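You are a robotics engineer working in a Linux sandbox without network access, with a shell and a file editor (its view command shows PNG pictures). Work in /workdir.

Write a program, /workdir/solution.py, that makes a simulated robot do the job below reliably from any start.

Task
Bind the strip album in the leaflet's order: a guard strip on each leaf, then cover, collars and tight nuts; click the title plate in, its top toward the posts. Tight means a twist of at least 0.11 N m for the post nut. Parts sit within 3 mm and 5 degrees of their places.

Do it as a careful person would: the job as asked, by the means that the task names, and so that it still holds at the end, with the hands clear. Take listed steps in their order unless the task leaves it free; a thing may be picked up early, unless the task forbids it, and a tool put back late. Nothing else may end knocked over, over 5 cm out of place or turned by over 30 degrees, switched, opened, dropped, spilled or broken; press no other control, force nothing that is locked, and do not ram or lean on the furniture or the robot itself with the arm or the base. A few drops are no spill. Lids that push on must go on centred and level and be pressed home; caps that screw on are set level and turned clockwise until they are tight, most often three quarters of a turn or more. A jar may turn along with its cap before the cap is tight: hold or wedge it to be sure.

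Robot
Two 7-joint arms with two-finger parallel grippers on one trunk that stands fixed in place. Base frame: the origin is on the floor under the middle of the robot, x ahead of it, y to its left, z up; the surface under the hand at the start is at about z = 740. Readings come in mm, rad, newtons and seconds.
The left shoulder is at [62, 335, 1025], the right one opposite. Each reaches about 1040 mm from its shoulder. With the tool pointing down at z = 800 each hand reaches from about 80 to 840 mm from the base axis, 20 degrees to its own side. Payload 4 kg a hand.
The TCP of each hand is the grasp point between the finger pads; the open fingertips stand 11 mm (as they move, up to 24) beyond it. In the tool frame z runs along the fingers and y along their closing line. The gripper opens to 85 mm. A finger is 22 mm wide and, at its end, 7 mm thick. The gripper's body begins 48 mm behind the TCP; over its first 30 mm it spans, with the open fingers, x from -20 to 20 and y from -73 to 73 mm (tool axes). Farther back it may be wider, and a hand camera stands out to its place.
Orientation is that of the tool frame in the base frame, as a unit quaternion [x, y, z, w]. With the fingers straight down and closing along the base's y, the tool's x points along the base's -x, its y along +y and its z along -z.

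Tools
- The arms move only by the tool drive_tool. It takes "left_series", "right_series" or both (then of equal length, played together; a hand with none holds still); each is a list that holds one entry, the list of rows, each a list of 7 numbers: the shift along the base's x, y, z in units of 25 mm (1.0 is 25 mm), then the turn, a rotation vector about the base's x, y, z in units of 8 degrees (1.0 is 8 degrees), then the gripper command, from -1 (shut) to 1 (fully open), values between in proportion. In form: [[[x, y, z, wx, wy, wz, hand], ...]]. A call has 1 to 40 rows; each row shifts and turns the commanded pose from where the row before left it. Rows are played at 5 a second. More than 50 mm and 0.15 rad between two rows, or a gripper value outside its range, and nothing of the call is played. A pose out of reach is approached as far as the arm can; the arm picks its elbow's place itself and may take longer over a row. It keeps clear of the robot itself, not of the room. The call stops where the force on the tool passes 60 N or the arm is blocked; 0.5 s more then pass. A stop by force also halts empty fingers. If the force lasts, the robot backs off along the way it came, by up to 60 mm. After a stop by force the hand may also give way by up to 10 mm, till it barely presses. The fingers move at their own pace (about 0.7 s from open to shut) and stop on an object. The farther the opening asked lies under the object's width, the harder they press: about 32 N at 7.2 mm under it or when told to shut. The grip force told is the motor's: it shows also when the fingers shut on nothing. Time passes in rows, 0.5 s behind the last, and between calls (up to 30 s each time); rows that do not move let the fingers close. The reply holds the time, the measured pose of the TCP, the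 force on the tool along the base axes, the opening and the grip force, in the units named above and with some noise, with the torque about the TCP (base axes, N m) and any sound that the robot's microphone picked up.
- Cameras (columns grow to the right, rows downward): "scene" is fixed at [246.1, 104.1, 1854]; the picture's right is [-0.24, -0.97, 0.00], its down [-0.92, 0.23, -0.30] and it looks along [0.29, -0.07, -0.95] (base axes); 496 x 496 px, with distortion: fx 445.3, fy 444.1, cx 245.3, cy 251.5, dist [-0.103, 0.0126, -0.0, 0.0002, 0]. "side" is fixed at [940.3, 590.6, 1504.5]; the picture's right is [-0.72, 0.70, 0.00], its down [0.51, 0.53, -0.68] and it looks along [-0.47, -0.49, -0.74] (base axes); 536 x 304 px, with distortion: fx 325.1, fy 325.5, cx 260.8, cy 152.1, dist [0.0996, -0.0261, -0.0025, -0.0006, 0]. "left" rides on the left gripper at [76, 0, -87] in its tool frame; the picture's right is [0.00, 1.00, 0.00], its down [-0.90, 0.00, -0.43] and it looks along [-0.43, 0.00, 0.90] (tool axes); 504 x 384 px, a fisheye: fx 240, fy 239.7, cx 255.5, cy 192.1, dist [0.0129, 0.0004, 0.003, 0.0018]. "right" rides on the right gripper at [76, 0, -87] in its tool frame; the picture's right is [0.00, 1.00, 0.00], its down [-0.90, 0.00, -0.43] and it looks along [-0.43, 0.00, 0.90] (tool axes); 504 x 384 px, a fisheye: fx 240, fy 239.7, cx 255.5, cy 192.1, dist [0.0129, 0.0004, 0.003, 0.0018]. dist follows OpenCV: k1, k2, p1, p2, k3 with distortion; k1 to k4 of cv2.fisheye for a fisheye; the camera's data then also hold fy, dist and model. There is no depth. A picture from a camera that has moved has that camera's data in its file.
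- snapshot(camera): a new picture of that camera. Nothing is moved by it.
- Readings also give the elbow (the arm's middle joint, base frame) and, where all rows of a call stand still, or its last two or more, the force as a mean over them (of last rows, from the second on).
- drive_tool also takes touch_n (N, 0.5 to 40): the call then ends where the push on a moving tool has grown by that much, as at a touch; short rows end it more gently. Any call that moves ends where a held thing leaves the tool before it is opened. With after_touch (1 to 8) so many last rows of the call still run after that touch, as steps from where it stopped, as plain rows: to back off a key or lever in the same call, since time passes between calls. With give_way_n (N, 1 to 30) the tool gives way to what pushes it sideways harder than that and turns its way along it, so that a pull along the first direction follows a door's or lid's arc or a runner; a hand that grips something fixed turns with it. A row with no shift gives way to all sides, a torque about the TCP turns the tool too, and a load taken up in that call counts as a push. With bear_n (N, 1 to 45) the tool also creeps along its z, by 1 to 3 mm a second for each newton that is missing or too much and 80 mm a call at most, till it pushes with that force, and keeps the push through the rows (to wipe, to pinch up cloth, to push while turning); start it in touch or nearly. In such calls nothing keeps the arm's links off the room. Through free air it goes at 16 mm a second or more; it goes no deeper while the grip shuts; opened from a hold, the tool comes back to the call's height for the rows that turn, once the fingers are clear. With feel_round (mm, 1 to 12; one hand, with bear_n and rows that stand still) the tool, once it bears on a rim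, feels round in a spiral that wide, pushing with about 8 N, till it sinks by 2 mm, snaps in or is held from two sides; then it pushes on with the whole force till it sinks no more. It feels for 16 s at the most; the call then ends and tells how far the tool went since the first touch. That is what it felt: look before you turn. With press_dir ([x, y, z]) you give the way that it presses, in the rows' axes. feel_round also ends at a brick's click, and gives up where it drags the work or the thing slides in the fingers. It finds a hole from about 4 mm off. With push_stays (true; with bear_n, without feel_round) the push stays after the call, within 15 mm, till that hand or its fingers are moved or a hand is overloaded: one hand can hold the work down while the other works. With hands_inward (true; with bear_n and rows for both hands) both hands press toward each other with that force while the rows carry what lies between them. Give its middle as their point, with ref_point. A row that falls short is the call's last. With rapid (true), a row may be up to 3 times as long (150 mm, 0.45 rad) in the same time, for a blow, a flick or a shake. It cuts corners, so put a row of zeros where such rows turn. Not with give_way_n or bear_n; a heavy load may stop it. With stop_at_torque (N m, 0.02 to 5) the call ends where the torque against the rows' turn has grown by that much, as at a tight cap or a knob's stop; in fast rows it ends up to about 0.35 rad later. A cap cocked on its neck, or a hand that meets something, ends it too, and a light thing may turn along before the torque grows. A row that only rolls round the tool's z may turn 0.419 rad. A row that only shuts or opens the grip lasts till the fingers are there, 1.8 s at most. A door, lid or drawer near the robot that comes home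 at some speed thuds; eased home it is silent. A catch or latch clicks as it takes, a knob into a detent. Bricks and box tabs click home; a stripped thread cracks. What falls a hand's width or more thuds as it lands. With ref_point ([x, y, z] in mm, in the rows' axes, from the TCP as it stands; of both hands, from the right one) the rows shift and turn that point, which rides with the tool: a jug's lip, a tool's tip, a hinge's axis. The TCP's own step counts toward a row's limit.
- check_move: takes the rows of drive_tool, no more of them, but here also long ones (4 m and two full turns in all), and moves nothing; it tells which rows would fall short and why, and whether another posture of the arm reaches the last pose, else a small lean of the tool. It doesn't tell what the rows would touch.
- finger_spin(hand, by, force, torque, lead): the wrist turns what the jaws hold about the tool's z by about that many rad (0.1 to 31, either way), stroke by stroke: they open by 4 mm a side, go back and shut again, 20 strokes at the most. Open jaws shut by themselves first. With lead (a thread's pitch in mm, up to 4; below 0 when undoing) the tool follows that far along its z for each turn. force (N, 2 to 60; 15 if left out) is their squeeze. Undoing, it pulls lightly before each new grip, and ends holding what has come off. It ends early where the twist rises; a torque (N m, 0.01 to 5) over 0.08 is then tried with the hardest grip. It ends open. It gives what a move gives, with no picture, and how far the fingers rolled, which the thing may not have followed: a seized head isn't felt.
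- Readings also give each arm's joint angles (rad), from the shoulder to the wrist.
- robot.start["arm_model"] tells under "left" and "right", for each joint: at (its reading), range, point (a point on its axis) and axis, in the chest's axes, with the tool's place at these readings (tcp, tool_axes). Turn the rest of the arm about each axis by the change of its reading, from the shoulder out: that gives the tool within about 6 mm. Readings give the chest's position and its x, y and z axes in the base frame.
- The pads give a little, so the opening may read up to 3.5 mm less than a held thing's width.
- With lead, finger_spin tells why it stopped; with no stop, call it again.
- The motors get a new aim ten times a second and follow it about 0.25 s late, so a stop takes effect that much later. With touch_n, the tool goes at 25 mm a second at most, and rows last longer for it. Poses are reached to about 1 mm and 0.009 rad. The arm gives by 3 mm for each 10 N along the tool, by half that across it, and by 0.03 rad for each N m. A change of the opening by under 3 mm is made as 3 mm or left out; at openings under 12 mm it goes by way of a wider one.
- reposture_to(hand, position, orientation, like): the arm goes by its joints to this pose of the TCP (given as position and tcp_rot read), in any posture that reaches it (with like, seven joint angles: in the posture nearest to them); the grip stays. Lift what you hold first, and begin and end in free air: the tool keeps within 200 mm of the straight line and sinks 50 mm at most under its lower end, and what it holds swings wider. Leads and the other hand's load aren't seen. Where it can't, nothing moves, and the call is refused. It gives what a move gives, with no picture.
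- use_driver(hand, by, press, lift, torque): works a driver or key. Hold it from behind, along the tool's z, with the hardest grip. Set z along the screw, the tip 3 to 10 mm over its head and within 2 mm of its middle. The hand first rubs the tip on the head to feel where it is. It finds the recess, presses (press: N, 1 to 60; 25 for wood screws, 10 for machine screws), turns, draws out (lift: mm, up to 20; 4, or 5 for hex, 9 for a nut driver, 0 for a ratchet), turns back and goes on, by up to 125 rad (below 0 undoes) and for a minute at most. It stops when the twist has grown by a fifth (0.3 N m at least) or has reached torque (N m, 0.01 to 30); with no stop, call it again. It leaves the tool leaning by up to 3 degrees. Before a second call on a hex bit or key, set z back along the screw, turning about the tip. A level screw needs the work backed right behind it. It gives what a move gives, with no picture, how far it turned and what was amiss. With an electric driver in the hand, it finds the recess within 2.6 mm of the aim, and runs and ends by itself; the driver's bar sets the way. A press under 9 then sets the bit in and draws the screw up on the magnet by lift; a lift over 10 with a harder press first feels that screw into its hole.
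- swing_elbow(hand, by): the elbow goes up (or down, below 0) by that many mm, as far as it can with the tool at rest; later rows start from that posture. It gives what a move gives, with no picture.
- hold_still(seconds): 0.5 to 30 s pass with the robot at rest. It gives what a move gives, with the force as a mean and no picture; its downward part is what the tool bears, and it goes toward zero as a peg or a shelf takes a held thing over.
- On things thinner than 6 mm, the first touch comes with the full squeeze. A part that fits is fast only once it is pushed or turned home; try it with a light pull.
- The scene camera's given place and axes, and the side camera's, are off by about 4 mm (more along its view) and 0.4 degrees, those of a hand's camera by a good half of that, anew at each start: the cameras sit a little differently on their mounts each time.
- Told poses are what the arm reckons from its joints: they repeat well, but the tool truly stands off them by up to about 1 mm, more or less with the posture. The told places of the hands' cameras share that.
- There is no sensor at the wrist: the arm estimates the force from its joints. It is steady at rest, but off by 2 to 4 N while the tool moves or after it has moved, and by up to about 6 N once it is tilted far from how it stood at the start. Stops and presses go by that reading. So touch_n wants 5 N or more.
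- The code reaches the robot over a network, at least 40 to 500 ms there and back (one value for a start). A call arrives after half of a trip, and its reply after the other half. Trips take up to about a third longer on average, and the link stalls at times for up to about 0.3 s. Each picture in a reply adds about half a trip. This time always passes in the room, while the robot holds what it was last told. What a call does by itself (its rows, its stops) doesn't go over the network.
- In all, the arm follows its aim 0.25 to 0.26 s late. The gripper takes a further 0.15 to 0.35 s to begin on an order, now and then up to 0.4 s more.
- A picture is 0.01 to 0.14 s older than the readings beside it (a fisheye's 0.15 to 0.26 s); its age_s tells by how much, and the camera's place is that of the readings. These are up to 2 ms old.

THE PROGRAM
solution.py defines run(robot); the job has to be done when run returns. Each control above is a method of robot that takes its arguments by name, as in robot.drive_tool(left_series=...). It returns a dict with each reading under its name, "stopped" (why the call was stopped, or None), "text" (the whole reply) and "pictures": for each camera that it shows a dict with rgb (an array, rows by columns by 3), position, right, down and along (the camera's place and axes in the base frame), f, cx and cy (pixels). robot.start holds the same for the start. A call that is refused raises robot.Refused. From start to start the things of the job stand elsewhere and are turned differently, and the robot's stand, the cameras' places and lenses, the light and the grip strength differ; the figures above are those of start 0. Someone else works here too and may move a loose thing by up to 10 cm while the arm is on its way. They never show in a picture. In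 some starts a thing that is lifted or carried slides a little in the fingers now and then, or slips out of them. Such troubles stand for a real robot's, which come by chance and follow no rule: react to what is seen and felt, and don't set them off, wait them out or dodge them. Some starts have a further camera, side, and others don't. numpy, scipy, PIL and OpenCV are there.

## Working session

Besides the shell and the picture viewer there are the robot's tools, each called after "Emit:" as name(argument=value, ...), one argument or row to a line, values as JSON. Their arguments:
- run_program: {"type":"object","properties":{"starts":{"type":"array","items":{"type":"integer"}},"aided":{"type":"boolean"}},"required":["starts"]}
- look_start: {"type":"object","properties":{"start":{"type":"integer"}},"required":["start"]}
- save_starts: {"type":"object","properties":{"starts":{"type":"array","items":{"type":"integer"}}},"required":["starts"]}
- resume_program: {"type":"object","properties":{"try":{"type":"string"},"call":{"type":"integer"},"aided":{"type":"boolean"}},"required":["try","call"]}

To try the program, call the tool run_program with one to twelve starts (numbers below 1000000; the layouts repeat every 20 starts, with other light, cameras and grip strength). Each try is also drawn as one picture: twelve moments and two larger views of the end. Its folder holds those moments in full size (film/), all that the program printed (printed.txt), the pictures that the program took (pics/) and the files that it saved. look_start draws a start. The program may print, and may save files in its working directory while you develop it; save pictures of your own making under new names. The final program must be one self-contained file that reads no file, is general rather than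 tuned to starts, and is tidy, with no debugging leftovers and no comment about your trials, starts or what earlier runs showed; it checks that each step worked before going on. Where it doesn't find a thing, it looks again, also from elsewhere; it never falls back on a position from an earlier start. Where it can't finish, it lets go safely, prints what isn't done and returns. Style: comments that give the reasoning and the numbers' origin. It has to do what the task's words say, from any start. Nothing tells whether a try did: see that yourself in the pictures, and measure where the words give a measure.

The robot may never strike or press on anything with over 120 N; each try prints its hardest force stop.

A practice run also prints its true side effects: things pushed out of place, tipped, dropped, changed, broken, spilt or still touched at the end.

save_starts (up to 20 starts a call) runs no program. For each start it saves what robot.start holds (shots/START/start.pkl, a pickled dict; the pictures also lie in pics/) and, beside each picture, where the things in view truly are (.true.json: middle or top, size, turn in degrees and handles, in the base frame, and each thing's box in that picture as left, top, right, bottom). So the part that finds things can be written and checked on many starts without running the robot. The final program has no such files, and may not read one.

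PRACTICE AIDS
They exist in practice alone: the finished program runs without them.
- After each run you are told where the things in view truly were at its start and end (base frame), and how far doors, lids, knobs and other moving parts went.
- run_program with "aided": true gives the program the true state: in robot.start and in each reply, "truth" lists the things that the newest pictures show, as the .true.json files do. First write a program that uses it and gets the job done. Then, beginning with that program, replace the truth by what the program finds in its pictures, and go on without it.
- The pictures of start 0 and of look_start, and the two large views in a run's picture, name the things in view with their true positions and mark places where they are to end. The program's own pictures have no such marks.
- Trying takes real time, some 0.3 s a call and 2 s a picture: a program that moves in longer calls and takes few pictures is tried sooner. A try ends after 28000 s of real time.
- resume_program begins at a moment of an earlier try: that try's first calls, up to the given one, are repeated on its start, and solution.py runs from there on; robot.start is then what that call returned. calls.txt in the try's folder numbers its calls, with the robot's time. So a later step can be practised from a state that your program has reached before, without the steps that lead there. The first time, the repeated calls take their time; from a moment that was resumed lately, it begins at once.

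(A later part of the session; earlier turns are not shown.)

```bash
cd /workdir && cat src/g_bench*
```

```text
# ---------------------------------------------------------------- the table and the loose parts

# The fingers open by this much more than a part's width; the parts on a rack lie 30 mm apart.
OPEN = 13.0


def room_around(hand, gap, boxes):
    """The room between a hand and some boxes, up to 5 mm. The fingers, their links, the camera,
    the gripper's body and the wrist are taken as balls: x, y, z and radius."""
    tip, y = reach(gap), gap / 2
    finger = [(x, y + 3.5, 4 - tip, 4) for x in (-7.5, 0, 7.5)] + [(x, y + 5, 18 - tip, 6) for x in (-6, 6)]
    finger = np.array(finger + [(0, y + 8, 32 - tip, 12), (0, y + 24, 52 - tip, 18), (0, 53, 66, 22)])
    balls = np.vstack([finger, finger * (1, -1, 1, 1), [(-80, 0, 95, 28), (0, 0, 100, 42), (0, 0, 160, 48), (0, 0, 230, 55)]])
    centres = apply(hand, balls[:, :3])
    return min([5.0] + [(outside(centres, *box) - balls[:, 3]).min() for box in boxes])


class Bench:
    """Knows where the loose parts lie and what stands in the way, and moves the arms among them."""

    def __init__(self, robot, wanted):
        self.robot, self.wanted = robot, Counter(wanted)
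        self.arms = [Arm(robot, "right"), Arm(robot, "left")]
        self.leaflet = self.album = None
        self.lying, self.rails, self.slots = [], [], []
        self.surveys, self.failed_grips = 0, []

    # -------- getting about

    def in_front(self, where):
        """A pose drawn back to 35 mm before the leaflet's foot, where a hand can turn with a leaf in it."""
        if self.leaflet is None:
            return where
        depth = max(0.0, apply(inv(self.leaflet), where[:3, 3])[0] + 35)
        return pose(*-depth * self.leaflet[:3, 0]) @ where

    def _cross(self, arm, target):
        """Up, across and down."""
        start, end = (at_height(t, max(arm.safe_height(), t[2, 3])) for t in (arm.aim, target))
        near = apart(start, end) < 8 and abs(wrap(yaw_of(start) - yaw_of(end))) < 8
        way = [] if near else [start, self.in_front(start), self.in_front(end), end]
        arm.go(*way, target, step=30 if arm.load else 45)

    def park(self, arm):
        """Beside the trunk, out of the other arm's way and of the fixed camera's view."""
        place = pose(300, 520 * arm.side, 950, 180)
        if apart(arm.pose, place) > 10:
            self._cross(arm, place)
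            arm.untwist_shoulder()

    def travel(self, arm, target, gap=None):
        for other in self.arms:
            if other is not arm:
                self.park(other)
        if gap is not None and gap != arm.order:
            if arm.aim[2, 3] < CLEAR - 5:
                arm.go(at_height(arm.aim, CLEAR))
            arm.order = gap
        self._cross(arm, target)
        if gap is not None and abs(arm.gap - gap) > 3:
            arm.jaws(gap)

    def nearest_arm(self, where):
        """The arm that is at work already, if it reaches there."""
        above = levelled(where, CLEAR)
        return min(self.arms, key=lambda arm: apart(arm.pose, where) + 100 * max(0.0, -arm.margin(above)))

    def view_of(self, where, height=CLEAR):
        """A look from above a pose, along it, with the fingers out of the picture's middle."""
        arm, above = self.nearest_arm(where), levelled(where, height)
        turns = [t for t in (above, above @ FLIP) if arm.strain(t) < 150]
        self.travel(arm, min(turns, key=lambda t: abs(arm.winding(t) - arm.wrist)), gap=85)
        return arm.look()

    # -------- searching

    def known(self, kind):
        return [where for other, where in self.lying if other is kind]

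    def forget(self, kind, where, within=20):
        self.lying = [(k, w) for k, w in self.lying if k is not kind or apart(w, where) > within]

    def leaflet_shade(self):
        """The leaflet and what it hides from the cameras. Its drawings show the very parts sought."""
        return self.leaflet @ pose(145), (300, 430)

    def survey(self):
        """Sweeps the table with both hands' cameras and notes where the parts still wanted lie.
        Gives the less likely places as well. Each survey looks from elsewhere than the one before."""
        x, z, yaw, stops = ((500, 1000, -90, (40, 220, 400)), (470, 980, 90, (100, 280, 460)),
                            (600, 980, -90, (0, 170, 340)))[self.surveys % 3]
        self.surveys, views = self.surveys + 1, []
        for arm in self.arms:
            for y in stops:
                self.travel(arm, pose(x, y * arm.side, z, yaw * arm.side), gap=85)
                views.append(arm.look())
            self.park(arm)
        views.append(View(self.robot.snapshot(camera="scene")["pictures"]["scene"]))
        if self.leaflet is None:
            self.leaflet = find_leaflet(views)
            note("leaflet", fmt(self.leaflet))  # DEV
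        # The large kinds come first, so that their prints are not taken for strips or collars.
        taken = [self.leaflet_shade()] + (self.album.boxes() if self.album else [])
        middle, half = pose(570, 0, TABLE), (330, 510)
        leaves = [kind for kind in LEAVES if self.wanted[kind]]
        self.lying, doubtful = leaves and find_leaves(leaves, views, middle @ pose(z=RAIL), half, taken), []
        for kind in (BOARD, COVER, STRIP, PLATE, COLLAR, NUT):
            if self.wanted[kind]:
                finds = find(kind, views, middle @ pose(z=kind.base), half, self.wanted[kind] + 2,
                             taken + [(where, other.size) for other, where in self.lying])
                for rank, (merit, where) in enumerate(finds):
                    (self.lying if merit > 0.5 and rank < self.wanted[kind] else doubtful).append((kind, where))
                note("survey", kind.name, [(round(float(m), 2), fmt(w)) for m, w in finds])  # DEV
        # What is hard to reach is left till last, when there are emptied slots to set it down on.
        self.lying.sort(key=lambda part: all(arm.margin(levelled(part[1], TABLE + 30)) < 5 for arm in self.arms))
        return doubtful

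    def look_around(self, kind, spot):
        """Places within 140 mm of a spot where a part may lie: on the table, on a rack or on the album."""
        arm, views = self.nearest_arm(spot), []
        above = pose(*spot[:2, 3], 940, arm.easy_yaw(spot))
        for offset in ((10, -70), (90, 0), (10, 70)):
            self.travel(arm, self.in_front(above @ pose(*offset)), gap=85)
            views.append(arm.look())
        taken = [(where, np.minimum(other.size, 30)) for other, where in self.lying if other is not kind]
        taken.append(self.leaflet_shade())
        areas = [(pose(*spot[:2, 3], TABLE + kind.base), (140, 140))]
        if self.album:
            taken += [] if kind.long else self.album.fittings()
            areas.append((self.album.pose @ pose(z=self.album.height()), (140, 140) if kind.long else (80, 35)))
        if kind in LEAVES:
            kinds = [other for other in LEAVES if other is kind or self.wanted[other]]
            return [where for area in areas for other, where in find_leaves(kinds, views, *area, taken) if other is kind]
        finds = sorted((f for area in areas for f in find(kind, views, *area, 2, taken)), key=lambda f: -f[0])
        note("around", kind.name, [(round(float(m), 2), fmt(w)) for m, w in finds])  # DEV
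        return [where for merit, where in finds[:3] if merit > 0.45]

    def guesses(self, kind):
        """Where a part may lie: where it was last seen, then near there, then anywhere on the table."""
        for last_seen in self.known(kind)[:1]:
            yield last_seen
            yield from self.look_around(kind, last_seen)
        self.survey()
        yield from self.known(kind)
        doubtful = self.survey()
        yield from self.known(kind) + [where for other, where in doubtful if other is kind]

    def levels(self, where):
        """The heights on which a part may rest at a place."""
        beside = outside(where[:3, 3], self.album.pose, BOARD.size[:2]) if self.album else np.inf
        return ([TABLE, TABLE + RAIL] if beside > 0 else []) + ([TABLE + self.album.height(), TABLE + SHOULDER] if beside < 20 else [])

    # -------- picking up and setting down

    def obstacles(self):
        """Boxes of all that is known to stand on the table. The leaflet's has 10 mm to spare."""
        boxes = [(where, kind.size) for kind, where in self.lying] + self.rails
        boxes.append((self.leaflet @ SHEET @ pose(0, 150, -15), (440, 310, 20)))
        return boxes + (self.album.boxes() if self.album else [])

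    def hover(self, hand, gap, least):
        """The lowest pose, at least so far above a grip, at which the hand is free."""
        boxes = [(box, size) for box, size in self.obstacles() if apart(box, hand) < 200]
        for z in np.arange(hand[2, 3] + least, CLEAR, 5):
            if room_around(at_height(hand, z), gap, boxes) > 2:
                return at_height(hand, z)
        return at_height(hand, max(CLEAR, hand[2, 3] + least))

    def plan_grip(self, kind, where, takers, goal):
        """The best arm and hand pose for a grip. It should leave 5 mm of room, spare the wrist here and
        at the goal, and differ from grips that failed. The hand leans only for reach or for room."""
        flat = levelled(where, where[2, 3] - abs(where[2, 1]) * kind.width / 2)
        boxes = [(box, size) for box, size in self.obstacles() if apart(box, where) < 400
                 and (box[2, 3] + size[2] > flat[2, 3] + 3) and (size != kind.size or apart(box, where) > 20)]
        options = []
        for lean in (0, 3, 6, 9, 12, 16):
            if options and min(cost for cost, _, _ in options) < 12 + lean:
                break
            ways = np.radians(np.arange(0, 360, 45)) if lean else [0]
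            for yaw, way in itertools.product(range(0, 360, 15 if kind.round else 180), ways):
                hand = flat @ pose(0, 0, kind.bite, yaw) @ twist([0, 0, 0, lean * np.cos(way), lean * np.sin(way), 0])
                low_corner = hand[2, 3] - np.abs(hand[2, :2]) @ (11, (kind.width + OPEN) / 2 + 7)
                # A leaning hand goes lower, as far as the table allows, to give its higher finger the full bite.
                lift = max(-abs(hand[2, 1]) * kind.width / 2, TABLE - 0.3 - low_corner)
                hand = pose(z=lift) @ hand @ pose(z=reach(kind.width))
                arms = [arm for arm in self.arms if arm.margin(hand) > 1 and arm.strain(hand) < 155]
                if not arms:
                    continue
                room = room_around(hand, kind.width + OPEN, boxes)
                repeats = sum(apart(old, hand) < 10 and abs(old[:3, 1] @ hand[:3, 1]) > 0.9 for old in self.failed_grips)
                cost = 3 * (5 - room) + (12 + lean + 5 * max(0.0, lift) if lean else 0) + 6 * repeats
                for arm in arms:
                    strain = max(arm.strain(hand), 0 if kind.round else arm.strain(goal @ pose(yaw=yaw)))
                    ease = (strain / 60) ** 2 - 0.005 * arm.side * where[1, 3] + (0 if arm in takers else 12)
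                    there = apart(arm.pose, hand) < 45 and arm.pose[:3, 1] @ hand[:3, 1] > 0.99
                    options.append((cost + ease - there, arm, hand))
        if not options:
            raise Trouble(f"the {kind.name} is out of reach")
        cost, arm, hand = min(options, key=lambda option: option[0])
        note("  plan", arm.name, fmt(hand), round(cost, 1))  # DEV
        return arm, hand

    def title_lead(self, arm, plate):
        """How surely the title's top is toward the plate's y. It reads best from low down, with the
        camera above it: that gives a lead of 0.2 to 0.3. Further views bring other reflections."""
        near_album = apart(plate, self.album.pose) < 220
        tips = TABLE + (POST_TOP + 8 if near_album else RAIL + PLATE.height + 4)
        above = min((plate, plate @ FLIP), key=lambda t: abs(arm.winding(t) - arm.wrist))
        lead = 0.0
        for offset in ((50, 0), (25, 0), (40, 20), (40, -20)):
            arm.go(levelled(above @ pose(*offset), tips + reach(arm.gap)))
            view = arm.look()
            lead += uprightness(view, match(view, PLATE, [plate], [2, 1, 0.3, 0, 0, 1]).pose)
            note("  title", round(float(lead), 2))  # DEV
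            if abs(lead) > 0.17:
                break
        return lead

    def approach(self, kind, guess, takers, goal):
        """Brings a hand above a part, looking from aside and then from close above. The two looks agree
        only on the right level and if the part lies still. Gives the arm, its pose for the grip and
        the part's pose, or None if the part is not there."""
        def look_from(place, near):
            self.travel(arm, place, gap=kind.width + OPEN)
            view = arm.look()
            found = measure(view, kind, near, self.levels(near))
            self.forget(kind, near)
            # A nut on a post may be screwed on, and lifting it would lift the album.
            if found.support < FOUND or (kind is NUT and self.album.on_post(on_level(view, kind, found.pose, TABLE + 61))):
                return view, None
            self.forget(kind, found.pose)
            self.lying.insert(0, (kind, found.pose))
            return view, found.pose

        for _ in range(3):
            arm, hand = self.plan_grip(kind, guess, takers, goal)
            aside, first = look_from(self.in_front(at_height(hand @ pose(35), max(CLEAR, hand[2, 3] + 50))), guess)
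            if first is None:
                return None
            arm, hand = self.plan_grip(kind, first, takers, goal)
            above, guess = look_from(self.hover(hand, kind.width + OPEN, 42), first)
            if guess is None:
                return None
            if not kind.long:
                first, guess = min(((on_level(aside, kind, first, z), on_level(above, kind, guess, z))
                                    for z in self.levels(guess)), key=lambda pair: apart(*pair))
            note("  agree", fmt(guess), round(apart(first, guess), 1))  # DEV
            if apart(first, guess) < 2 and (kind is STRIP or kind.round or first[:3, 0] @ guess[:3, 0] > 0.99):
                if kind is PLATE and self.title_lead(arm, guess) < 0:
                    guess = guess @ FLIP
                return (*self.plan_grip(kind, guess, takers, goal), guess)
        return None

    def pick(self, kind, takers, goal):
        """Finds a part and grips it. Gives the arm and whether the grip is square on a part that lay flat."""
        for guess in self.guesses(kind):
            plan = self.approach(kind, guess, takers, goal)
            if plan:
                break
            self.forget(kind, guess)
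        else:
            raise Trouble(f"no {kind.name} is to be seen")
        arm, hand, where = plan
        self.failed_grips.append(hand)
        self.travel(arm, self.hover(hand, kind.width + OPEN, 22), gap=kind.width + OPEN)
        # Fingers that land on something still hold the part if they cover 2 mm of its side.
        short = arm.feel(hand)
        if short > kind.height - kind.bite - 2:
            raise Trouble(f"something is in the way of the {kind.name}")
        self.forget(kind, where)
        arm.grip(kind, where)
        self.failed_grips.pop()
        square = short < 1.5 and tilt_of(arm.held) < 2
        if square and kind.long and abs(where[2, 3] - TABLE - RAIL) < 2:
            self.slots.append(where)
        return arm, square

    def fetch(self, kind, takers, goal):
        """Gets a part squarely into the hand of one of the takers. What can only be had askew, or by
        the other arm, is first set down at a better place."""
        def suits(spot):
            return any(taker.margin(levelled(spot, CLEAR)) > 45 for taker in takers)

        for _ in range(3):
            arm, square = self.pick(kind, takers, goal)
            if square and arm in takers:
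                return arm
            self.set_down(arm, suits)
        raise Trouble(f"the {kind.name} cannot be gripped squarely")

    def free_spot(self, arm, suits):
        """The nearest suitable place for the load with room for the fingers around it, and beside tall
        things for their links too: a rack's emptied slot for what belongs on one, else the table, within
        the stretch on which things are known to stand."""
        kind, now, boxes = arm.load, arm.pose @ arm.held, self.obstacles()
        stands = np.array([box[:2, 3] for box, _ in self.rails])
        places = itertools.product(*(np.arange(low, high, 8) for low, high in zip(stands.min(0), stands.max(0))))
        spots = np.array([pose(x, y, TABLE, yaw_of(now)) for x, y in places] + (self.slots if kind.long else []))
        face = plane(pose(z=kind.height / 2), (kind.length / 2, kind.width / 2), min(kind.width / 2, 15)).reshape(-1, 3)
        points = face @ spots[:, :3, :3].transpose(0, 2, 1) + spots[:, None, :3, 3]
        lack = np.zeros(len(spots))
        for box, size in boxes:
            rise = box[2, 3] + size[2] - spots[:, 2, 3]
            room = np.where(rise > 30, 65, 15 if kind.long else 30)
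            lack = np.maximum(lack, (rise > 3) * (room - outside(points, box, size).min(1)) / room)
        cost = np.hypot(*(spots - now)[:, :2, 3].T) + 900 * lack + 30 * np.abs(spots[:, 2, 3] - TABLE - kind.base)
        for spot in spots[np.argsort(cost)]:
            for hand in sorted((spot @ inv(arm.held), spot @ FLIP @ inv(arm.held)), key=lambda t: -t[:3, 1] @ arm.pose[:3, 1]):
                if arm.margin(hand) > 5 and arm.strain(hand) < 155 and suits(spot):
                    return hand
        raise Trouble(f"there is no place for the {kind.name}")

    def set_down(self, arm, suits=lambda spot: True):
        hand = self.free_spot(arm, suits)
        note("set down", arm.load.name, fmt(hand))  # DEV
        self.travel(arm, at_height(hand, arm.safe_height()))
        self.lower(arm, hand)

    def lower(self, arm, hand):
        arm.feel(hand, force=6, step=3)
        self.release(arm)

    def release(self, arm):
        """Lets go, and notes the place for the next search."""
        kind, arm.load = arm.load, None
        self.lying.insert(0, (kind, arm.pose @ arm.held))
        arm.jaws(kind.width + OPEN)

    def recover(self):
        """Empties the hands after a failed step. What is still held is set down, and then the answer is
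        yes; what is not will be sought below where the hand last had it."""
        for arm in self.arms:
            kind = arm.load
            if kind and -5 < arm.gap - kind.width < 4:
                self.set_down(arm)
                return True
            if kind:
                self.release(arm)
                lost = self.lying[0][1]
                self.lying[0] = kind, levelled(lost, min(self.levels(lost), key=lambda z: abs(z - TABLE - kind.base)))
        return False
```

```bash
cd /workdir && cat src/h_job* src/z_dev*
```

```text
# ---------------------------------------------------------------- the job

def steps():
    """The leaflet's steps, each a kind of part with the seats that it may take on the board.
    A strip lies on the 2 mm hinge of its leaf and fills it up to the leaf's 6 mm."""
    for layer, leaf in enumerate(LEAVES):
        yield leaf, [pose(0, 0, 8 + 6 * layer)]
        yield STRIP, [pose(0, 20, 10 + 6 * layer)]
    yield COVER, [pose(0, 0, 44)]
    yield PLATE, [pose(0, -9, 47)]
    for kind, z in ((COLLAR, 51), (COLLAR, 51), (NUT, 58.7), (NUT, 58.7)):
        yield kind, [pose(*post, z) for post in POSTS]


# A stroke of the wrist stays 37 degrees short of its stops. The posts have a pitch of 0.8 mm.
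STROKE = 276.0
LEAD = 0.8 * STROKE / 360


def persist(times, action, *arguments):
    """Repeats an action till it works; the last trouble is passed on."""
    for _ in range(times - 1):
        try:
            return action(*arguments)
        except Trouble as trouble:
            print(f"Once more: {trouble}.")
            note("TROUBLE", trouble)  # DEV
    return action(*arguments)


class Job:
    """Puts the album together, step by step. seat is where the part of the present step was last put."""

    def __init__(self, robot):
        self.todo, self.album, self.seat = list(steps()), None, None
        self.bench = Bench(robot, [BOARD] + [kind for kind, _ in self.todo])

    def run(self):
        self.prepare()
        while self.todo:
            kind, seats = self.todo[0]
            taken = [seat for other, seat in self.album.parts if other is kind and kind.round]
            persist(12, self.add, kind, [seat for seat in seats if all(apart(seat, t) > 1 for t in taken)])
            self.todo.pop(0)
            if kind is PLATE:
                # The racks are empty now, so no collar or nut is hidden under a leaf any more.
                persist(3, self.bench.survey)

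    # -------- the board

    def prepare(self):
        bench = self.bench
        persist(4, self.find_board)
        for kind, where in bench.lying:
            if kind.base:
                x = 17 if kind in (COVER, PLATE) else 32
                bench.rails += [(levelled(where @ pose(side * x), TABLE), (10, kind.width + 40, RAIL)) for side in (1, -1)]
        for arm in sorted(bench.arms, key=lambda arm: apart(arm.pose, self.album.pose)):
            persist(4, self.calibrate, arm)
        for _ in range(3):
            if self.workable(self.album.pose, 4):
                break
            self.draw_board_near()

    def find_board(self):
        """From afar the board and the cover look alike; close up, the posts and the recess tell them apart."""
        bench = self.bench
        doubtful = [where for kind, where in bench.survey() if kind is COVER]
        for slab in sorted(bench.known(BOARD) + bench.known(COVER), key=lambda where: abs(where[1, 3])) + doubtful:
            view = bench.view_of(slab, TABLE + 125)
            board, cover = (measure(view, kind, at_height(slab, TABLE + kind.base)) for kind in (BOARD, COVER))
            if board.support > max(FOUND, cover.support):
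                bench.lying = [(COVER if k is BOARD else k, where) for k, where in bench.lying if where is not slab]
                self.album = bench.album = Album(levelled(board.pose, TABLE))
                bench.wanted[BOARD] = 0
                return
        raise Trouble("the back board is not to be seen")

    def calibrate(self, arm):
        """A camera sits up to 6 mm off its told place, and a hole allows 1.3. Views of the board from
        all sides give both the camera's mount and the board's pose: first by the outline alone, which
        cannot be mistaken from far off, then with the posts."""
        album, views = self.album, []
        for above in sorted((album.pose @ pose(0, 0, 125, yaw) for yaw in range(0, 360, 90)), key=arm.winding):
            if arm.strain(above) < 150:
                self.bench.travel(arm, above, gap=85)
                views.append(arm.look())
        guess = levelled(measure(views[-1], BOARD, album.pose).pose, TABLE)
        rough = fit(views, board_outline, guess, [5, 5, 0.3, 0, 0, 5], (16, 12, 8, 5), [4, 4, 3, 0, 0, 0.3])
        for view in views:
            view.pose = view.pose @ rough.fix
        fine = max((fit(views, board_edges, where, [5, 5, 0.3, 0, 0, 5], (6, 5, 4, 3, 2, 1.5), [2, 2, 3, 0.3, 0.3, 0.3])
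                    for where in (rough.pose, rough.pose @ FLIP)), key=lambda found: found.support)
        note("calibrate", arm.name, fmt(fine.pose), round(fine.support, 2), six(rough.fix @ fine.fix))  # DEV
        if fine.support < 0.5:
            album.pose = levelled((self.bench.look_around(BOARD, album.pose) + [album.pose])[0], TABLE)
            raise Trouble(f"the {arm.name} camera does not show the board clearly")
        arm.mount, album.pose = arm.mount @ rough.fix @ fine.fix, levelled(fine.pose, TABLE)
        note("mount", arm.name, arm.mount.tolist())  # DEV

    def workable(self, board, spare):
        """Whether both arms reach over the board's middle, and at least one over each post."""
        def margins(x, y):
            return [arm.margin(levelled(board @ pose(x, y), CLEAR)) for arm in self.bench.arms]

        return min(margins(0, 0) + margins(0, 20) + [max(margins(*post)) for post in POSTS]) > spare

    def draw_board_near(self):
        """Shifts the board by as little as it takes to have it within reach. Meanwhile it is a loose part."""
        bench = self.bench
        bench.album = None
        bench.lying.insert(0, (BOARD, self.album.pose))
        try:
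            arm, _ = bench.pick(BOARD, bench.arms, self.album.pose)
            bench.set_down(arm, lambda spot: self.workable(spot, 7))
        except Trouble as trouble:
            print(f"Shifting the board: {trouble}.")
            bench.recover()
        self.album.pose = levelled((bench.known(BOARD) + [self.album.pose])[0], TABLE)
        bench.forget(BOARD, self.album.pose)
        bench.album = self.album
        self.find_album()

    def find_album(self):
        """Looks for the album with an empty hand, where it was and then around there."""
        def guesses():
            yield last_seen
            for layer in self.bench.look_around(kind, last_seen):
                layer = min((layer, layer @ FLIP), key=lambda t: abs(wrap(yaw_of(t) - yaw_of(last_seen))))
                yield levelled(layer @ inv(seat), TABLE)

        (kind, seat), last_seen = self.album.top(), self.album.pose
        for self.album.pose in guesses():
            if self.album.track(self.bench.view_of(self.album.pose, TABLE + 125)):
                return
        self.album.pose = last_seen
        raise Trouble("the album is not to be seen")

    # -------- one step

    def add(self, kind, seats):
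        bench, rise = self.bench, None
        note("==", kind.name, 0)  # DEV
        # A part that left the fingers early may be in place all the same. A plate is always laid anew.
        if not bench.recover() and self.seat is not None and kind is not PLATE:
            rise = self.inspect(kind)
        if rise is None:
            self.seat = None
            self.put_on(self.bring(kind, seats))
            rise = self.inspect(kind)
        if rise is None:
            raise Trouble(f"the {kind.name} is not in its place")
        if kind is PLATE:
            self.click()
        bench.forget(kind, self.album.pose @ self.seat)
        if kind is NUT:
            self.tighten(rise)
        bench.wanted[kind] -= 1
        self.album.parts.append((kind, self.seat))
        self.seat = None

    def hand_at(self, arm, seat, height):
        """The hand's pose that has its load over a seat, at a height above the table."""
        return at_height(self.album.pose @ seat, TABLE + height) @ inv(arm.held)

    def bring(self, kind, seats):
        """Fetches a part, chooses its seat, and measures it and the album in one picture. Gives the arm."""
        def margin(arm, seat):
            return arm.margin(levelled(album.pose @ seat, CLEAR))

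        bench, album = self.bench, self.album
        takers = [arm for arm in bench.arms if any(margin(arm, seat) > 0 for seat in seats)]
        arm = bench.fetch(kind, takers, album.pose @ seats[0])
        seat = max(seats, key=lambda seat: margin(arm, seat))
        if kind.round:
            # Closing along the spine keeps the fingers off the title plate.
            seat = min((seat @ pose(yaw=yaw) for yaw in (90, -90)), key=lambda s: arm.strain(album.pose @ s))
        # The load waits beside its seat, so that the camera sees the posts past it.
        above = self.hand_at(arm, seat, POST_TOP + 12)
        if kind.long:
            sides = [pose(*(y - seat[1, 3]) * album.pose[:3, 1]) @ above for y in (-85, 105)]
            bench.travel(arm, min(sides, key=lambda t: np.linalg.norm(t[:3, 3] - arm.shoulder)))
        else:
            bench.travel(arm, above @ pose(30))
        if not album.track(arm.look_at_load(), by_posts=kind is not PLATE):
            bench.set_down(arm)
            self.find_album()
            raise Trouble("the album was not where it had been")
        self.seat = seat
        return arm

    def put_on(self, arm):
        kind, seat = arm.load, self.seat
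        if kind is NUT:
            seat = seat @ pose(yaw=STROKE / 2 - arm.winding(self.album.pose @ seat))
        hand_at = partial(self.hand_at, arm, seat)
        entry = self.album.height() if kind is PLATE else POST_TOP
        arm.go(hand_at(POST_TOP + 12), hand_at(entry + 5), step=20)
        view = arm.look_at_load()
        if kind is PLATE:
            self.album.track(view, by_posts=False)
        arm.go(hand_at(entry + 2.5))
        if kind is PLATE:
            self.lay_in(arm, hand_at(seat[2, 3]))
        elif kind is NUT:
            self.start_nut(arm)
        else:
            self.enter(arm, hand_at)
            self.slide_down(arm, hand_at(seat[2, 3]))
        self.bench.release(arm)

    def enter(self, arm, hand_at):
        """Lowers a part over the posts' tips, where a hole has 1.3 mm of play. A part caught at one end
        swings between the pads before the wrist feels anything, so the entry is checked by eye."""
        arm.push(hand_at(60), step=2)
        for radius in (1.2, 1.8, None):
            arm.look_at_load()
            part = arm.pose @ arm.held
            note("  entered", round(part[2, 3] + 50 * abs(part[2, 0]) - TABLE, 1))  # DEV
            if part[2, 3] + 50 * abs(part[2, 0]) < TABLE + 63:
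                return
            if radius is None or tilt_of(part) > 3:
                raise Trouble(f"the {arm.load.name} caught on a post")
            arm.push(hand_at(POST_TOP + 1))
            arm.wriggle(POST_TOP + 1 - 60, radius)

    def slide_down(self, arm, home):
        """Works a part past the shoulder below the posts' threads, where the play is 0.7 mm. The
        fingertips stay 1.5 mm above the stack; a part that they reach under slides down the rest."""
        end = max(home[2, 3], TABLE + self.album.height() + 1.5 + reach(arm.gap))
        for radius in (0.8, 1.1, 1.4, 1.7, 2.0):
            arm.wriggle(5, radius)
            if arm.feel(at_height(arm.aim, end), step=3) < 3:
                return
            arm.ease()
        raise Trouble(f"the {arm.load.name} sticks on the posts")

    def lay_in(self, arm, home):
        """The plate sinks into its recess till the catches stop it, and the hand then stays up to 2.4 mm
        above home; on the rim it stays 3.9 mm or more."""
        for radius in (0.8, 1.3, 1.8, None):
            if arm.feel(pose(z=-9) @ home, force=6, step=1) < 9 + 3.2:
                return
            if radius:
                arm.wriggle(5, radius)
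                arm.ease()
        raise Trouble("the title plate stays on the rim of its recess")

    def start_nut(self, arm):
        """Sets a nut on its post and gives it one stroke about its own axis, under a push of 4 N."""
        arm.feel(pose(z=-14) @ arm.aim, force=6, step=1)
        arm.wriggle(3, 0.7)
        nut = arm.aim @ arm.held
        arm.push(*(nut @ pose(yaw=-yaw) @ inv(arm.held) for yaw in np.linspace(0, STROKE, 13)[1:]))
        arm.push(pose(z=2.4) @ arm.aim)

    def inspect(self, kind):
        """How far a part stands above the seat where it was put, or None if three looks do not show it there."""
        for offset in ((0, 0), (0, -50), (0, 50)):
            view = self.bench.view_of(self.album.pose @ self.seat @ pose(*offset))
            rise = self.layer_rise(view, kind) if kind.long else self.fitting_rise(view, kind)
            if rise is not None and (rise < 3 or kind is NUT):
                return rise
        return None

    def layer_rise(self, view, kind):
        """A layer is flat on the stack or does not count. Leaves that follow each other are 100 degrees
        of hue apart, so the hue tells the new one from the one below."""
        if kind in LEAVES and abs(wrap(tint(view, self.album.pose @ self.seat)[1] - HUES[kind])) > 50:
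            return None
        return 0.0 if self.album.track(view, (kind, self.seat)) else None

    def fitting_rise(self, view, kind):
        """A small part's height shows as parallax against the album, since its post or its recess keeps
        it from moving sideways."""
        view.blockers = [(self.album.pose @ self.seat, np.add(kind.size, (0, 0, 5)))]
        if not self.album.track(view, by_posts=kind is not PLATE):
            self.find_album()
            return None
        view.blockers, home = [], self.album.pose @ self.seat
        found = match(view, kind, (home @ pose(z=z) for z in (0, 3, 6)), [0.3, 0.3, 4, 0, 0, 0 if kind.round else 1])
        note("  rise", kind.name, six(inv(home) @ found.pose), round(found.support, 2))  # DEV
        return found.pose[2, 3] - home[2, 3] if found.support > 0.5 and apart(found.pose, home) < 2.5 else None

    def click(self):
        """Presses the plate with shut fingertips. Its catches take at 22 N; the arm yields 1 mm for each 1.2 N.
        A plate that bears nearly twice that force at its full depth is in, even if the click went unheard."""
        plate = self.album.pose @ self.seat
        top = plate @ pose(z=PLATE.height + reach(0))
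        arm = self.bench.nearest_arm(top)
        if self.bench.title_lead(arm, plate) < -0.17:
            raise Trouble("the title is upside down")
        top, arm.heard = max((top, top @ FLIP), key=lambda t: t[:3, 1] @ arm.pose[:3, 1]), ""
        for force in (30, 40):
            self.bench.travel(arm, pose(z=7) @ top, gap=0)
            proud = arm.feel(pose(z=-force) @ top, force=force, step=1.3) - force
            note("  click", arm.heard)  # DEV
            if "snap" in arm.heard or "click" in arm.heard:
                return
        if abs(proud) > 1.5:
            raise Trouble("the title plate did not click")

    def tighten(self, rise):
        """Turns a nut in strokes of the wrist till the hardest grip slips on it, and then slips at once in
        a fresh stroke. That grip passes on 0.13 to 0.19 N m, more than the 0.11 that count as tight.
        The nut's height is known to 1.2 mm; above that, light strokes let it centre itself in the hand."""
        nut = self.album.pose @ self.seat
        arm, free = self.bench.nearest_arm(nut), min(5, int((rise - 1.2) / LEAD))
        home = pose(*apply(nut, (NUT.bite + reach(NUT.width)) * UP), arm.easy_yaw(nut) + STROKE / 2)
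        self.bench.travel(arm, home @ pose(z=rise + 15), gap=30)
        if arm.feel(home @ pose(z=rise)) > 3:
            raise Trouble("the fingers do not pass the nut")
        slipped = False
        for count in range(12):
            hand = home @ pose(z=max(0.0, rise - count * LEAD))
            arm.go(hand)
            if count < free:
                arm.jaws(NUT.width - 3.5)
                arm.push(hand @ pose(z=-3), hand @ pose(0, 0, -3, -STROKE), hand @ pose(0, 0, -LEAD, -STROKE))
                arm.jaws(30)
                continue
            quarters = self.hard_stroke(arm, hand)
            if slipped and quarters == 0:
                rise = self.inspect(NUT)
                if rise is None or rise > 2.8:
                    raise Trouble("the nut is not down on its collar")
                return
            slipped = quarters < 4
        raise Trouble("the nut does not get tight")

    def hard_stroke(self, arm, hand):
        """Turns a nut with the hardest grip while bearing on it with 10 N, which keeps the album from
        turning along. Pads that slip round the nut slip down it too: the hand then sinks 3 mm in a
        quarter of the stroke, against 0.15 with the thread. Tells how many quarters the nut followed."""
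        arm.jaws(0)
        if abs(arm.gap - NUT.width) > 4:
            arm.jaws(30)
            raise Trouble("the fingers did not close on the nut")
        arm.push(hand @ pose(z=-7))
        quarters = 0
        while quarters < 4:
            level = arm.pose[2, 3]
            arm.push(hand @ pose(0, 0, -7, -STROKE * (quarters + 1) / 4))
            note("  quarter", quarters, round(level - arm.pose[2, 3], 1), six(inv(arm.aim) @ arm.pose), R.last[arm.name + "_force"], R.last[arm.name + "_ft_torque"][2], R.last[arm.name + "_gripper_force"], arm.heard[-30:])  # DEV
            if level - arm.pose[2, 3] > 1.5:
                break
            quarters += 1
        arm.ease()
        arm.jaws(30)
        return quarters

    def leave(self):
        """Sets down what is still held, if need be right below the hand, and takes the hands away."""
        def clear(arm):
            if arm.load:
                self.bench.lower(arm, at_height(arm.aim, TABLE + reach(arm.gap)))
            self.bench.park(arm)

        for action in (self.bench.recover, *(partial(clear, arm) for arm in self.bench.arms)):
            try:
                persist(3, action)
            except Trouble as trouble:
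                print(f"While clearing away: {trouble}.")


def run(robot):
    job = Job(robot)
    try:
        job.run()
        print("The album is bound, the title plate is clicked in and both nuts are tight.")
    except (Trouble, robot.Refused) as trouble:
        print(f"Stopped: {trouble}. Not done: {', '.join(kind.name for kind, _ in job.todo)}.")
    job.leave()


import pickle as _pk, glob as _gl, os as _os
from PIL import Image as _Im
REPLAY=None
def _load(run):
    d=_gl.glob(f'/workdir/runs/{run}*')[0]; f=open(d+'/log.pkl','rb'); L=[]
    while True:
        try: L.append(_pk.load(f))
        except Exception: break
    return L
def _full(rep):
    rep=dict(rep); rep['pictures']={c:dict(p,rgb=cv2.imdecode(p['png'],1)) for c,p in rep['pictures'].items()}; return rep
class _Rec:
    def __init__(s, r):
        s._r=r; s.old=_load(REPLAY[0])[:REPLAY[1]+1] if REPLAY else []
        s.start=_full(s.old[0][2]) if s.old else r.start
        s.Refused=r.Refused; s.n=0; s.clock=0; s.f=open('log.pkl','wb'); s._put('start',{},s.start)
    def _put(s,name,kw,rep):
        d={k:v for k,v in rep.items() if k!='pictures'}
        d['pictures']={c:dict({k:v for k,v in p.items() if k!='rgb'},png=cv2.imencode('.png',np.asarray(p['rgb'],np.uint8))[1]) for c,p in (rep.get('pictures') or {}).items()}
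        _pk.dump((name,kw,d),s.f); s.f.flush()
    def __getattr__(s,name):
        def g(**kw):
            if s.n+1<len(s.old):
                assert s.old[s.n+1][0]==name,(s.n+1,name,s.old[s.n+1][0]); rep=_full(s.old[s.n+1][2])
            else: rep=getattr(s._r,name)(**kw)
            s.n+=1; s._put(name,kw,rep); s.last=rep; s.clock=rep.get('clock',s.clock); return rep
        return g
def note(*a):
    with open('dev.txt','a') as f: print(R.n,'%.0fs'%R.clock,*a,file=f)
def fmt(T): return '[%.1f %.1f %.1f y%.1f t%.1f]'%(*T[:3,3],yaw_of(T),tilt_of(T))
def six(T): return '['+' '.join('%.1f'%x for x in untwist(T))+']'
def extra(t): return ' | '.join(l for l in t.split('\n') if not l.startswith(('left','right','chest','clock')))

PROBE=True
def probe(job):
    b=job.bench
    for k,(kind,seat) in enumerate([p for p in job.album.parts if p[0] is NUT]):
        job.album.track(b.view_of(job.album.pose@seat@pose(0,0,0,90)))
        nut=job.album.pose@seat; arm=b.nearest_arm(nut)
        hand=pose(*apply(nut,(NUT.bite+1.5+reach(NUT.width))*UP),yaw_of(arm.pose))
        b.travel(arm,pose(z=15)@hand,gap=30); arm.feel(hand)
        def turn(tag,d,n):
            out=[]
            for _ in range(n):
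                arm.push(arm.aim@pose(yaw=d)); out.append((R.last[arm.name+'_ft_torque'][2],R.last[arm.name+'_force'][2]))
            note('probe',k,tag,d,R.last[arm.name+'_gripper_force'],fmt(arm.pose),[t.get('yaw') for t in R.last.get('truth',[]) if 'back' in t.get('name','')],arm.heard[-60:],'|',out)
        turn('free',-1.5,10); turn('free',1.5,10)
        arm.heard=''; arm.jaws(0); arm.push(pose(z=-7)@arm.aim)
        if k==0: turn('cw',-1,14)
        turn('ccw',1.5,24); turn('cw2',-1.5,34)
        arm.push(pose(z=5)@arm.aim); arm.jaws(30); arm.aim=arm.pose
def run(robot):
    global R
    R=_Rec(robot); job=Job(R)
    try:
        job.run(); print('DONE'); note('DONE')
        if PROBE: probe(job)
    except (Trouble, robot.Refused) as trouble:
        print(f"Stopped: {trouble}. Not done: {', '.join(kind.name for kind, _ in job.todo)}."); note('STOPPED',trouble)
    job.leave()
```

```bash
cd /workdir && cat t29.py dev.py mksurv.py st.py lg.py sh.py
```

```text
from dev import *
from multiprocessing import Pool
def mk(d):
    v=View.__new__(View); v.__dict__=dict(d,rgb=d['rgb'].astype(np.float32)); return v
S=pickle.load(open('SURV.pkl','rb'))
def truths(s): 
    out=[]
    for k in sorted(map(int,os.listdir('shots'))):
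        if k%20==s%20: out+=truth(k)
    return out
NM={BOARD:('back','cover'),COVER:('back','cover'),STRIP:('strip',),PLATE:('plate',),COLLAR:('collar',),NUT:('nut',)}
def one(run):
    V=[mk(d) for d in S[run][0]]; tr=truths(int(run[9:])); QUIET[0]=True
    lf=find_leaflet(V); taken=[(lf@pose(145),(300,430))]; out=run[9:]+' '+fmt(lf)
    def err(w,names): return min([np.hypot(*(w[:2,3]-t['centre'][:2])) for t in tr if any(n in t['name'] for n in names)]+[999])
    F=find_leaves(LEAVES,V,pose(570,0,750),(330,510),taken)
    out+=' '+''.join(k.name[0]+('' if err(w,[k.name.split()[0]+' album'])<15 else '!') for k,w in F); taken+=[(w,k.size) for k,w in F]
    for K,n in ((BOARD,1),(COVER,1),(STRIP,6),(PLATE,1),(COLLAR,2),(NUT,2)):
        f=find(K,V,pose(570,0,740+K.base),(330,510),n+2,taken); taken+=[(w,K.size) for m,w in f[:n] if m>0.5]
        out+=' | '+K.name.split()[-1][:2]+''.join(' %.2f%s'%(m,'' if err(w,NM[K])<20 else '!') if K not in (PLATE,NUT) else ' %.2f(%.0f,%.0f)'%(m,*w[:2,3]) for m,w in f[max(0,n-2):n+1])
    return out
cv2.setNumThreads(1)
with Pool(2) as p:
    for o in p.imap(one,sorted([r for r in S if len(sys.argv)<2 or r[:3] in sys.argv or r[9:] in sys.argv],key=lambda r:int(r[9:])%20)): print(o,flush=True)
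import sys; sys.path.insert(0,'/workdir')
from lib0 import *
import glob as _g
for _f in sorted(_g.glob('/workdir/src/[a-y]_*.py')): exec(compile(open(_f).read(),_f,'exec'))
def qpose(p,q):
    t=np.eye(4); t[:3,:3]=Rotation.from_quat(q).as_matrix(); t[:3,3]=p; return t
def mount_of(s,h):
    d=load(s); return inv(qpose(d[h+'_position'],d[h+'_tcp_rot']))@View(d['pictures'][h]).told
def draw(v,items,k=2,mask=True):
    im=v.rgb.astype(np.uint8).copy()
    if mask: im[cv2.morphologyEx(v.clear,cv2.MORPH_GRADIENT,np.ones((2,2)))>0]=(255,0,255)
    im=up(im,k).copy()
    for model,T in items:
        e=model(apply(inv(T),v.pose[:3,3])); P=apply(T,e[:,:3]); ok=v.sees(P)
        for u in v.project(P[ok]): cv2.circle(im,tuple(((u*k+(k-1)/2)*16).astype(int).tolist()),12,(0,255,255),-1,cv2.LINE_AA,4)
    return im
def fmt(T): return '[%.2f %.2f %.2f yaw %.2f tilt %.2f]'%(*T[:3,3],yaw_of(T),tilt_of(T))
def log(run):
    f=open(_g.glob(f'/workdir/runs/{run}*/**/log.pkl',recursive=True)[0],'rb'); out=[]
    while True:
        try: out.append(pickle.load(f))
        except EOFError: return out
def lpic(L,i,c=None):
    P=L[i][2]['pictures']; p=dict(P[c] if c else list(P.values())[0]); p['rgb']=cv2.imdecode(p['png'],1); return p
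np.set_printoptions(suppress=True,linewidth=200)
def lview(L,i,mount):
    c,=L[i][2]['pictures']; j=i
    while c+'_position' not in L[j][2]: j-=1
    r=L[j][2]; return View(lpic(L,i)).ride(qpose(r[c+'_position'],r[c+'_tcp_rot'])@DOWN,mount,r[c+'_finger_gap'])
def crop(v,P,h=40,k=5,im=None):
    u=v.project(np.array(P,float)).round().astype(int); a=np.pad(v.rgb.astype(np.uint8),((h,h),(h,h),(0,0)))
    return up(a[u[1]:u[1]+2*h,u[0]:u[0]+2*h],k)
def dcrop(v,items,P,h=40,k=5):
    u=v.project(np.array(P,float)).round().astype(int).clip(0,[503,383])*k; a=np.pad(draw(v,items,k),((h*k,h*k),(h*k,h*k),(0,0)))
    return a[u[1]:u[1]+2*h*k,u[0]:u[0]+2*h*k]
def log(run):
    f=open(f'/workdir/runs/{run}/log.pkl','rb'); out=[]
    while True:
        try: out.append(pickle.load(f))
        except Exception: return out
def snaps(L): return [i for i,(n,k,r) in enumerate(L) if n=='snapshot']
def mount0(L,h):
    r=L[0][2]; return inv(qpose(r[h+'_position'],r[h+'_tcp_rot'])@DOWN)@View(lpic(L,0,h)).pose

QUIET=[False]
def note(*a):
    if not QUIET[0]: print(*a)
def six(T): return '['+' '.join('%.1f'%x for x in untwist(T))+']'
import re
def mounts(run):
    return {l.split()[3]:np.array(eval(l.split(None,4)[4])) for l in open(f'/workdir/runs/{run}/dev.txt') if l.split()[2]=='mount'}
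def lines(run): 
    out=[];kind=''
    for l in open(f'/workdir/runs/{run}/dev.txt'):
        w=l.split()
        if w[2]=='==': kind=' '.join(w[3:-1])
        out.append((int(w[0]),kind,w[2],l))
    return out
def nums(s): return [float(x) for x in re.findall(r'-?\d+\.?\d*',s)]
def rview(L,i,M):
    c,=L[i][2]['pictures']; return lview(L,i,M[c]) if c in M else View(lpic(L,i))
KINDS={k.name:k for k in (*LEAVES,STRIP,COVER,BOARD,PLATE,COLLAR,NUT)}
from dev import *
import os
S=pickle.load(open('SURV.pkl','rb')) if os.path.exists('SURV.pkl') else {}
for run in sorted(os.listdir('runs')):
    if run[:3] not in sys.argv[1:]: continue
    L=log(run); sn=snaps(L); M={h:mount0(L,h) for h in ('left','right')}
    k=[j for j,i in enumerate(sn) if 'scene' in L[i][2]['pictures']][0]
    V=[rview(L,i,M).__dict__ for i in sn[k-6:k+1]]
    for d in V: d['rgb']=d['rgb'].astype(np.uint8)
    S[run]=(V,L[0][2].get('truth'))
pickle.dump(S,open('SURV.pkl','wb'))
import glob,re,sys,numpy as np
from collections import defaultdict
np.set_printoptions(suppress=True,linewidth=200,precision=2)
D=defaultdict(list)
for f in sorted(glob.glob(f'runs/{sys.argv[1]}_start*/dev.txt')):
    kind=''
    for l in open(f):
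        w=l.split()
        if w[2]=='==': kind=w[-2]
        nums=lambda s:[float(x) for x in re.findall(r'-?\d+\.?\d*',s)]
        if w[2]=='load':
            v=nums(l.split('load')[1]); D['load '+kind].append(v[:7])
            if max(map(abs,v[:3]))>1.5 or max(map(abs,v[3:6]))>2.2 or v[6]<0.68: print(f[9:-8],kind,l.strip())
        if w[2]=='rise': v=nums(l.split('rise')[1]); D['rise '+kind].append(v[:3]+v[6:7])
        if w[2]=='track': v=nums(l.split('track')[1]); D['track '+kind].append([v[i] for i in (6,7,11,12)]) if len(v)>12 else D['track '+kind].append([v[i] for i in (0,1,5,6)])
        if w[2]=='entered': D['entered '+kind].append(nums(w[3]))
        if w[2]=='feel' and kind=='plate' and 'True' in l: D['feel plate'].append(nums(l.split('feel')[1])[2:3])
for k,v in sorted(D.items()):
    v=np.array(v); print(k,len(v),'mean',v.mean(0),'sd',v.std(0),'min',v.min(0)[-1]) if k!='feel plate' else print(k,np.sort(v.ravel()))
import sys
from dev import *
L=log(sys.argv[1]); a,b=int(sys.argv[2]),int(sys.argv[3])
for i in range(a,min(b+1,len(L))):
    n,k,r=L[i]
    if n=='snapshot': print(i,'snap',k['camera']); continue
    h=k.get('hand') or ('left' if 'left_series' in k else 'right')
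    rows=k.get(h+'_series',[[]])[0]
    T=qpose(r[h+'_position'],r[h+'_tcp_rot'])@DOWN
    print(i,h[0],n[:6],len(rows),(np.round(np.sum(rows,0)[:6]*[25,25,25,8,8,8],1)+0).tolist() if rows else '','g%.0f'%((rows[-1][6]+1)*42.5) if rows else '','[%.1f %.1f %.1f y%.1f t%.1f]'%(*T[:3,3],yaw_of(T),tilt_of(T)),r[h+'_force'],r[h+'_ft_torque'][2],'gap',r[h+'_finger_gap'],r[h+'_gripper_force'],(r.get('stopped') or '')[:150],r.get('heard') or '',r.get('fingers rolled',''),r.get('strokes',''))
import sys
from dev import *
ims=[]
for a in sys.argv[2:]:
    run,idx=a.split(':'); L=log(run)
    for i in idx.split(','):
        im=lpic(L,int(i))['rgb'].copy(); im=cv2.resize(im,(504,384)) if im.shape[:2]!=(384,504) else im
        cv2.putText(im,run[4:]+':'+i,(4,14),0,0.5,(255,255,0),1); ims.append(im)
n=int(sys.argv[1])
while len(ims)%n: ims.append(ims[0]*0)
from PIL import Image
Image.fromarray(np.vstack([np.hstack(ims[i:i+n]) for i in range(0,len(ims),n)])).save('v/s.png')
```

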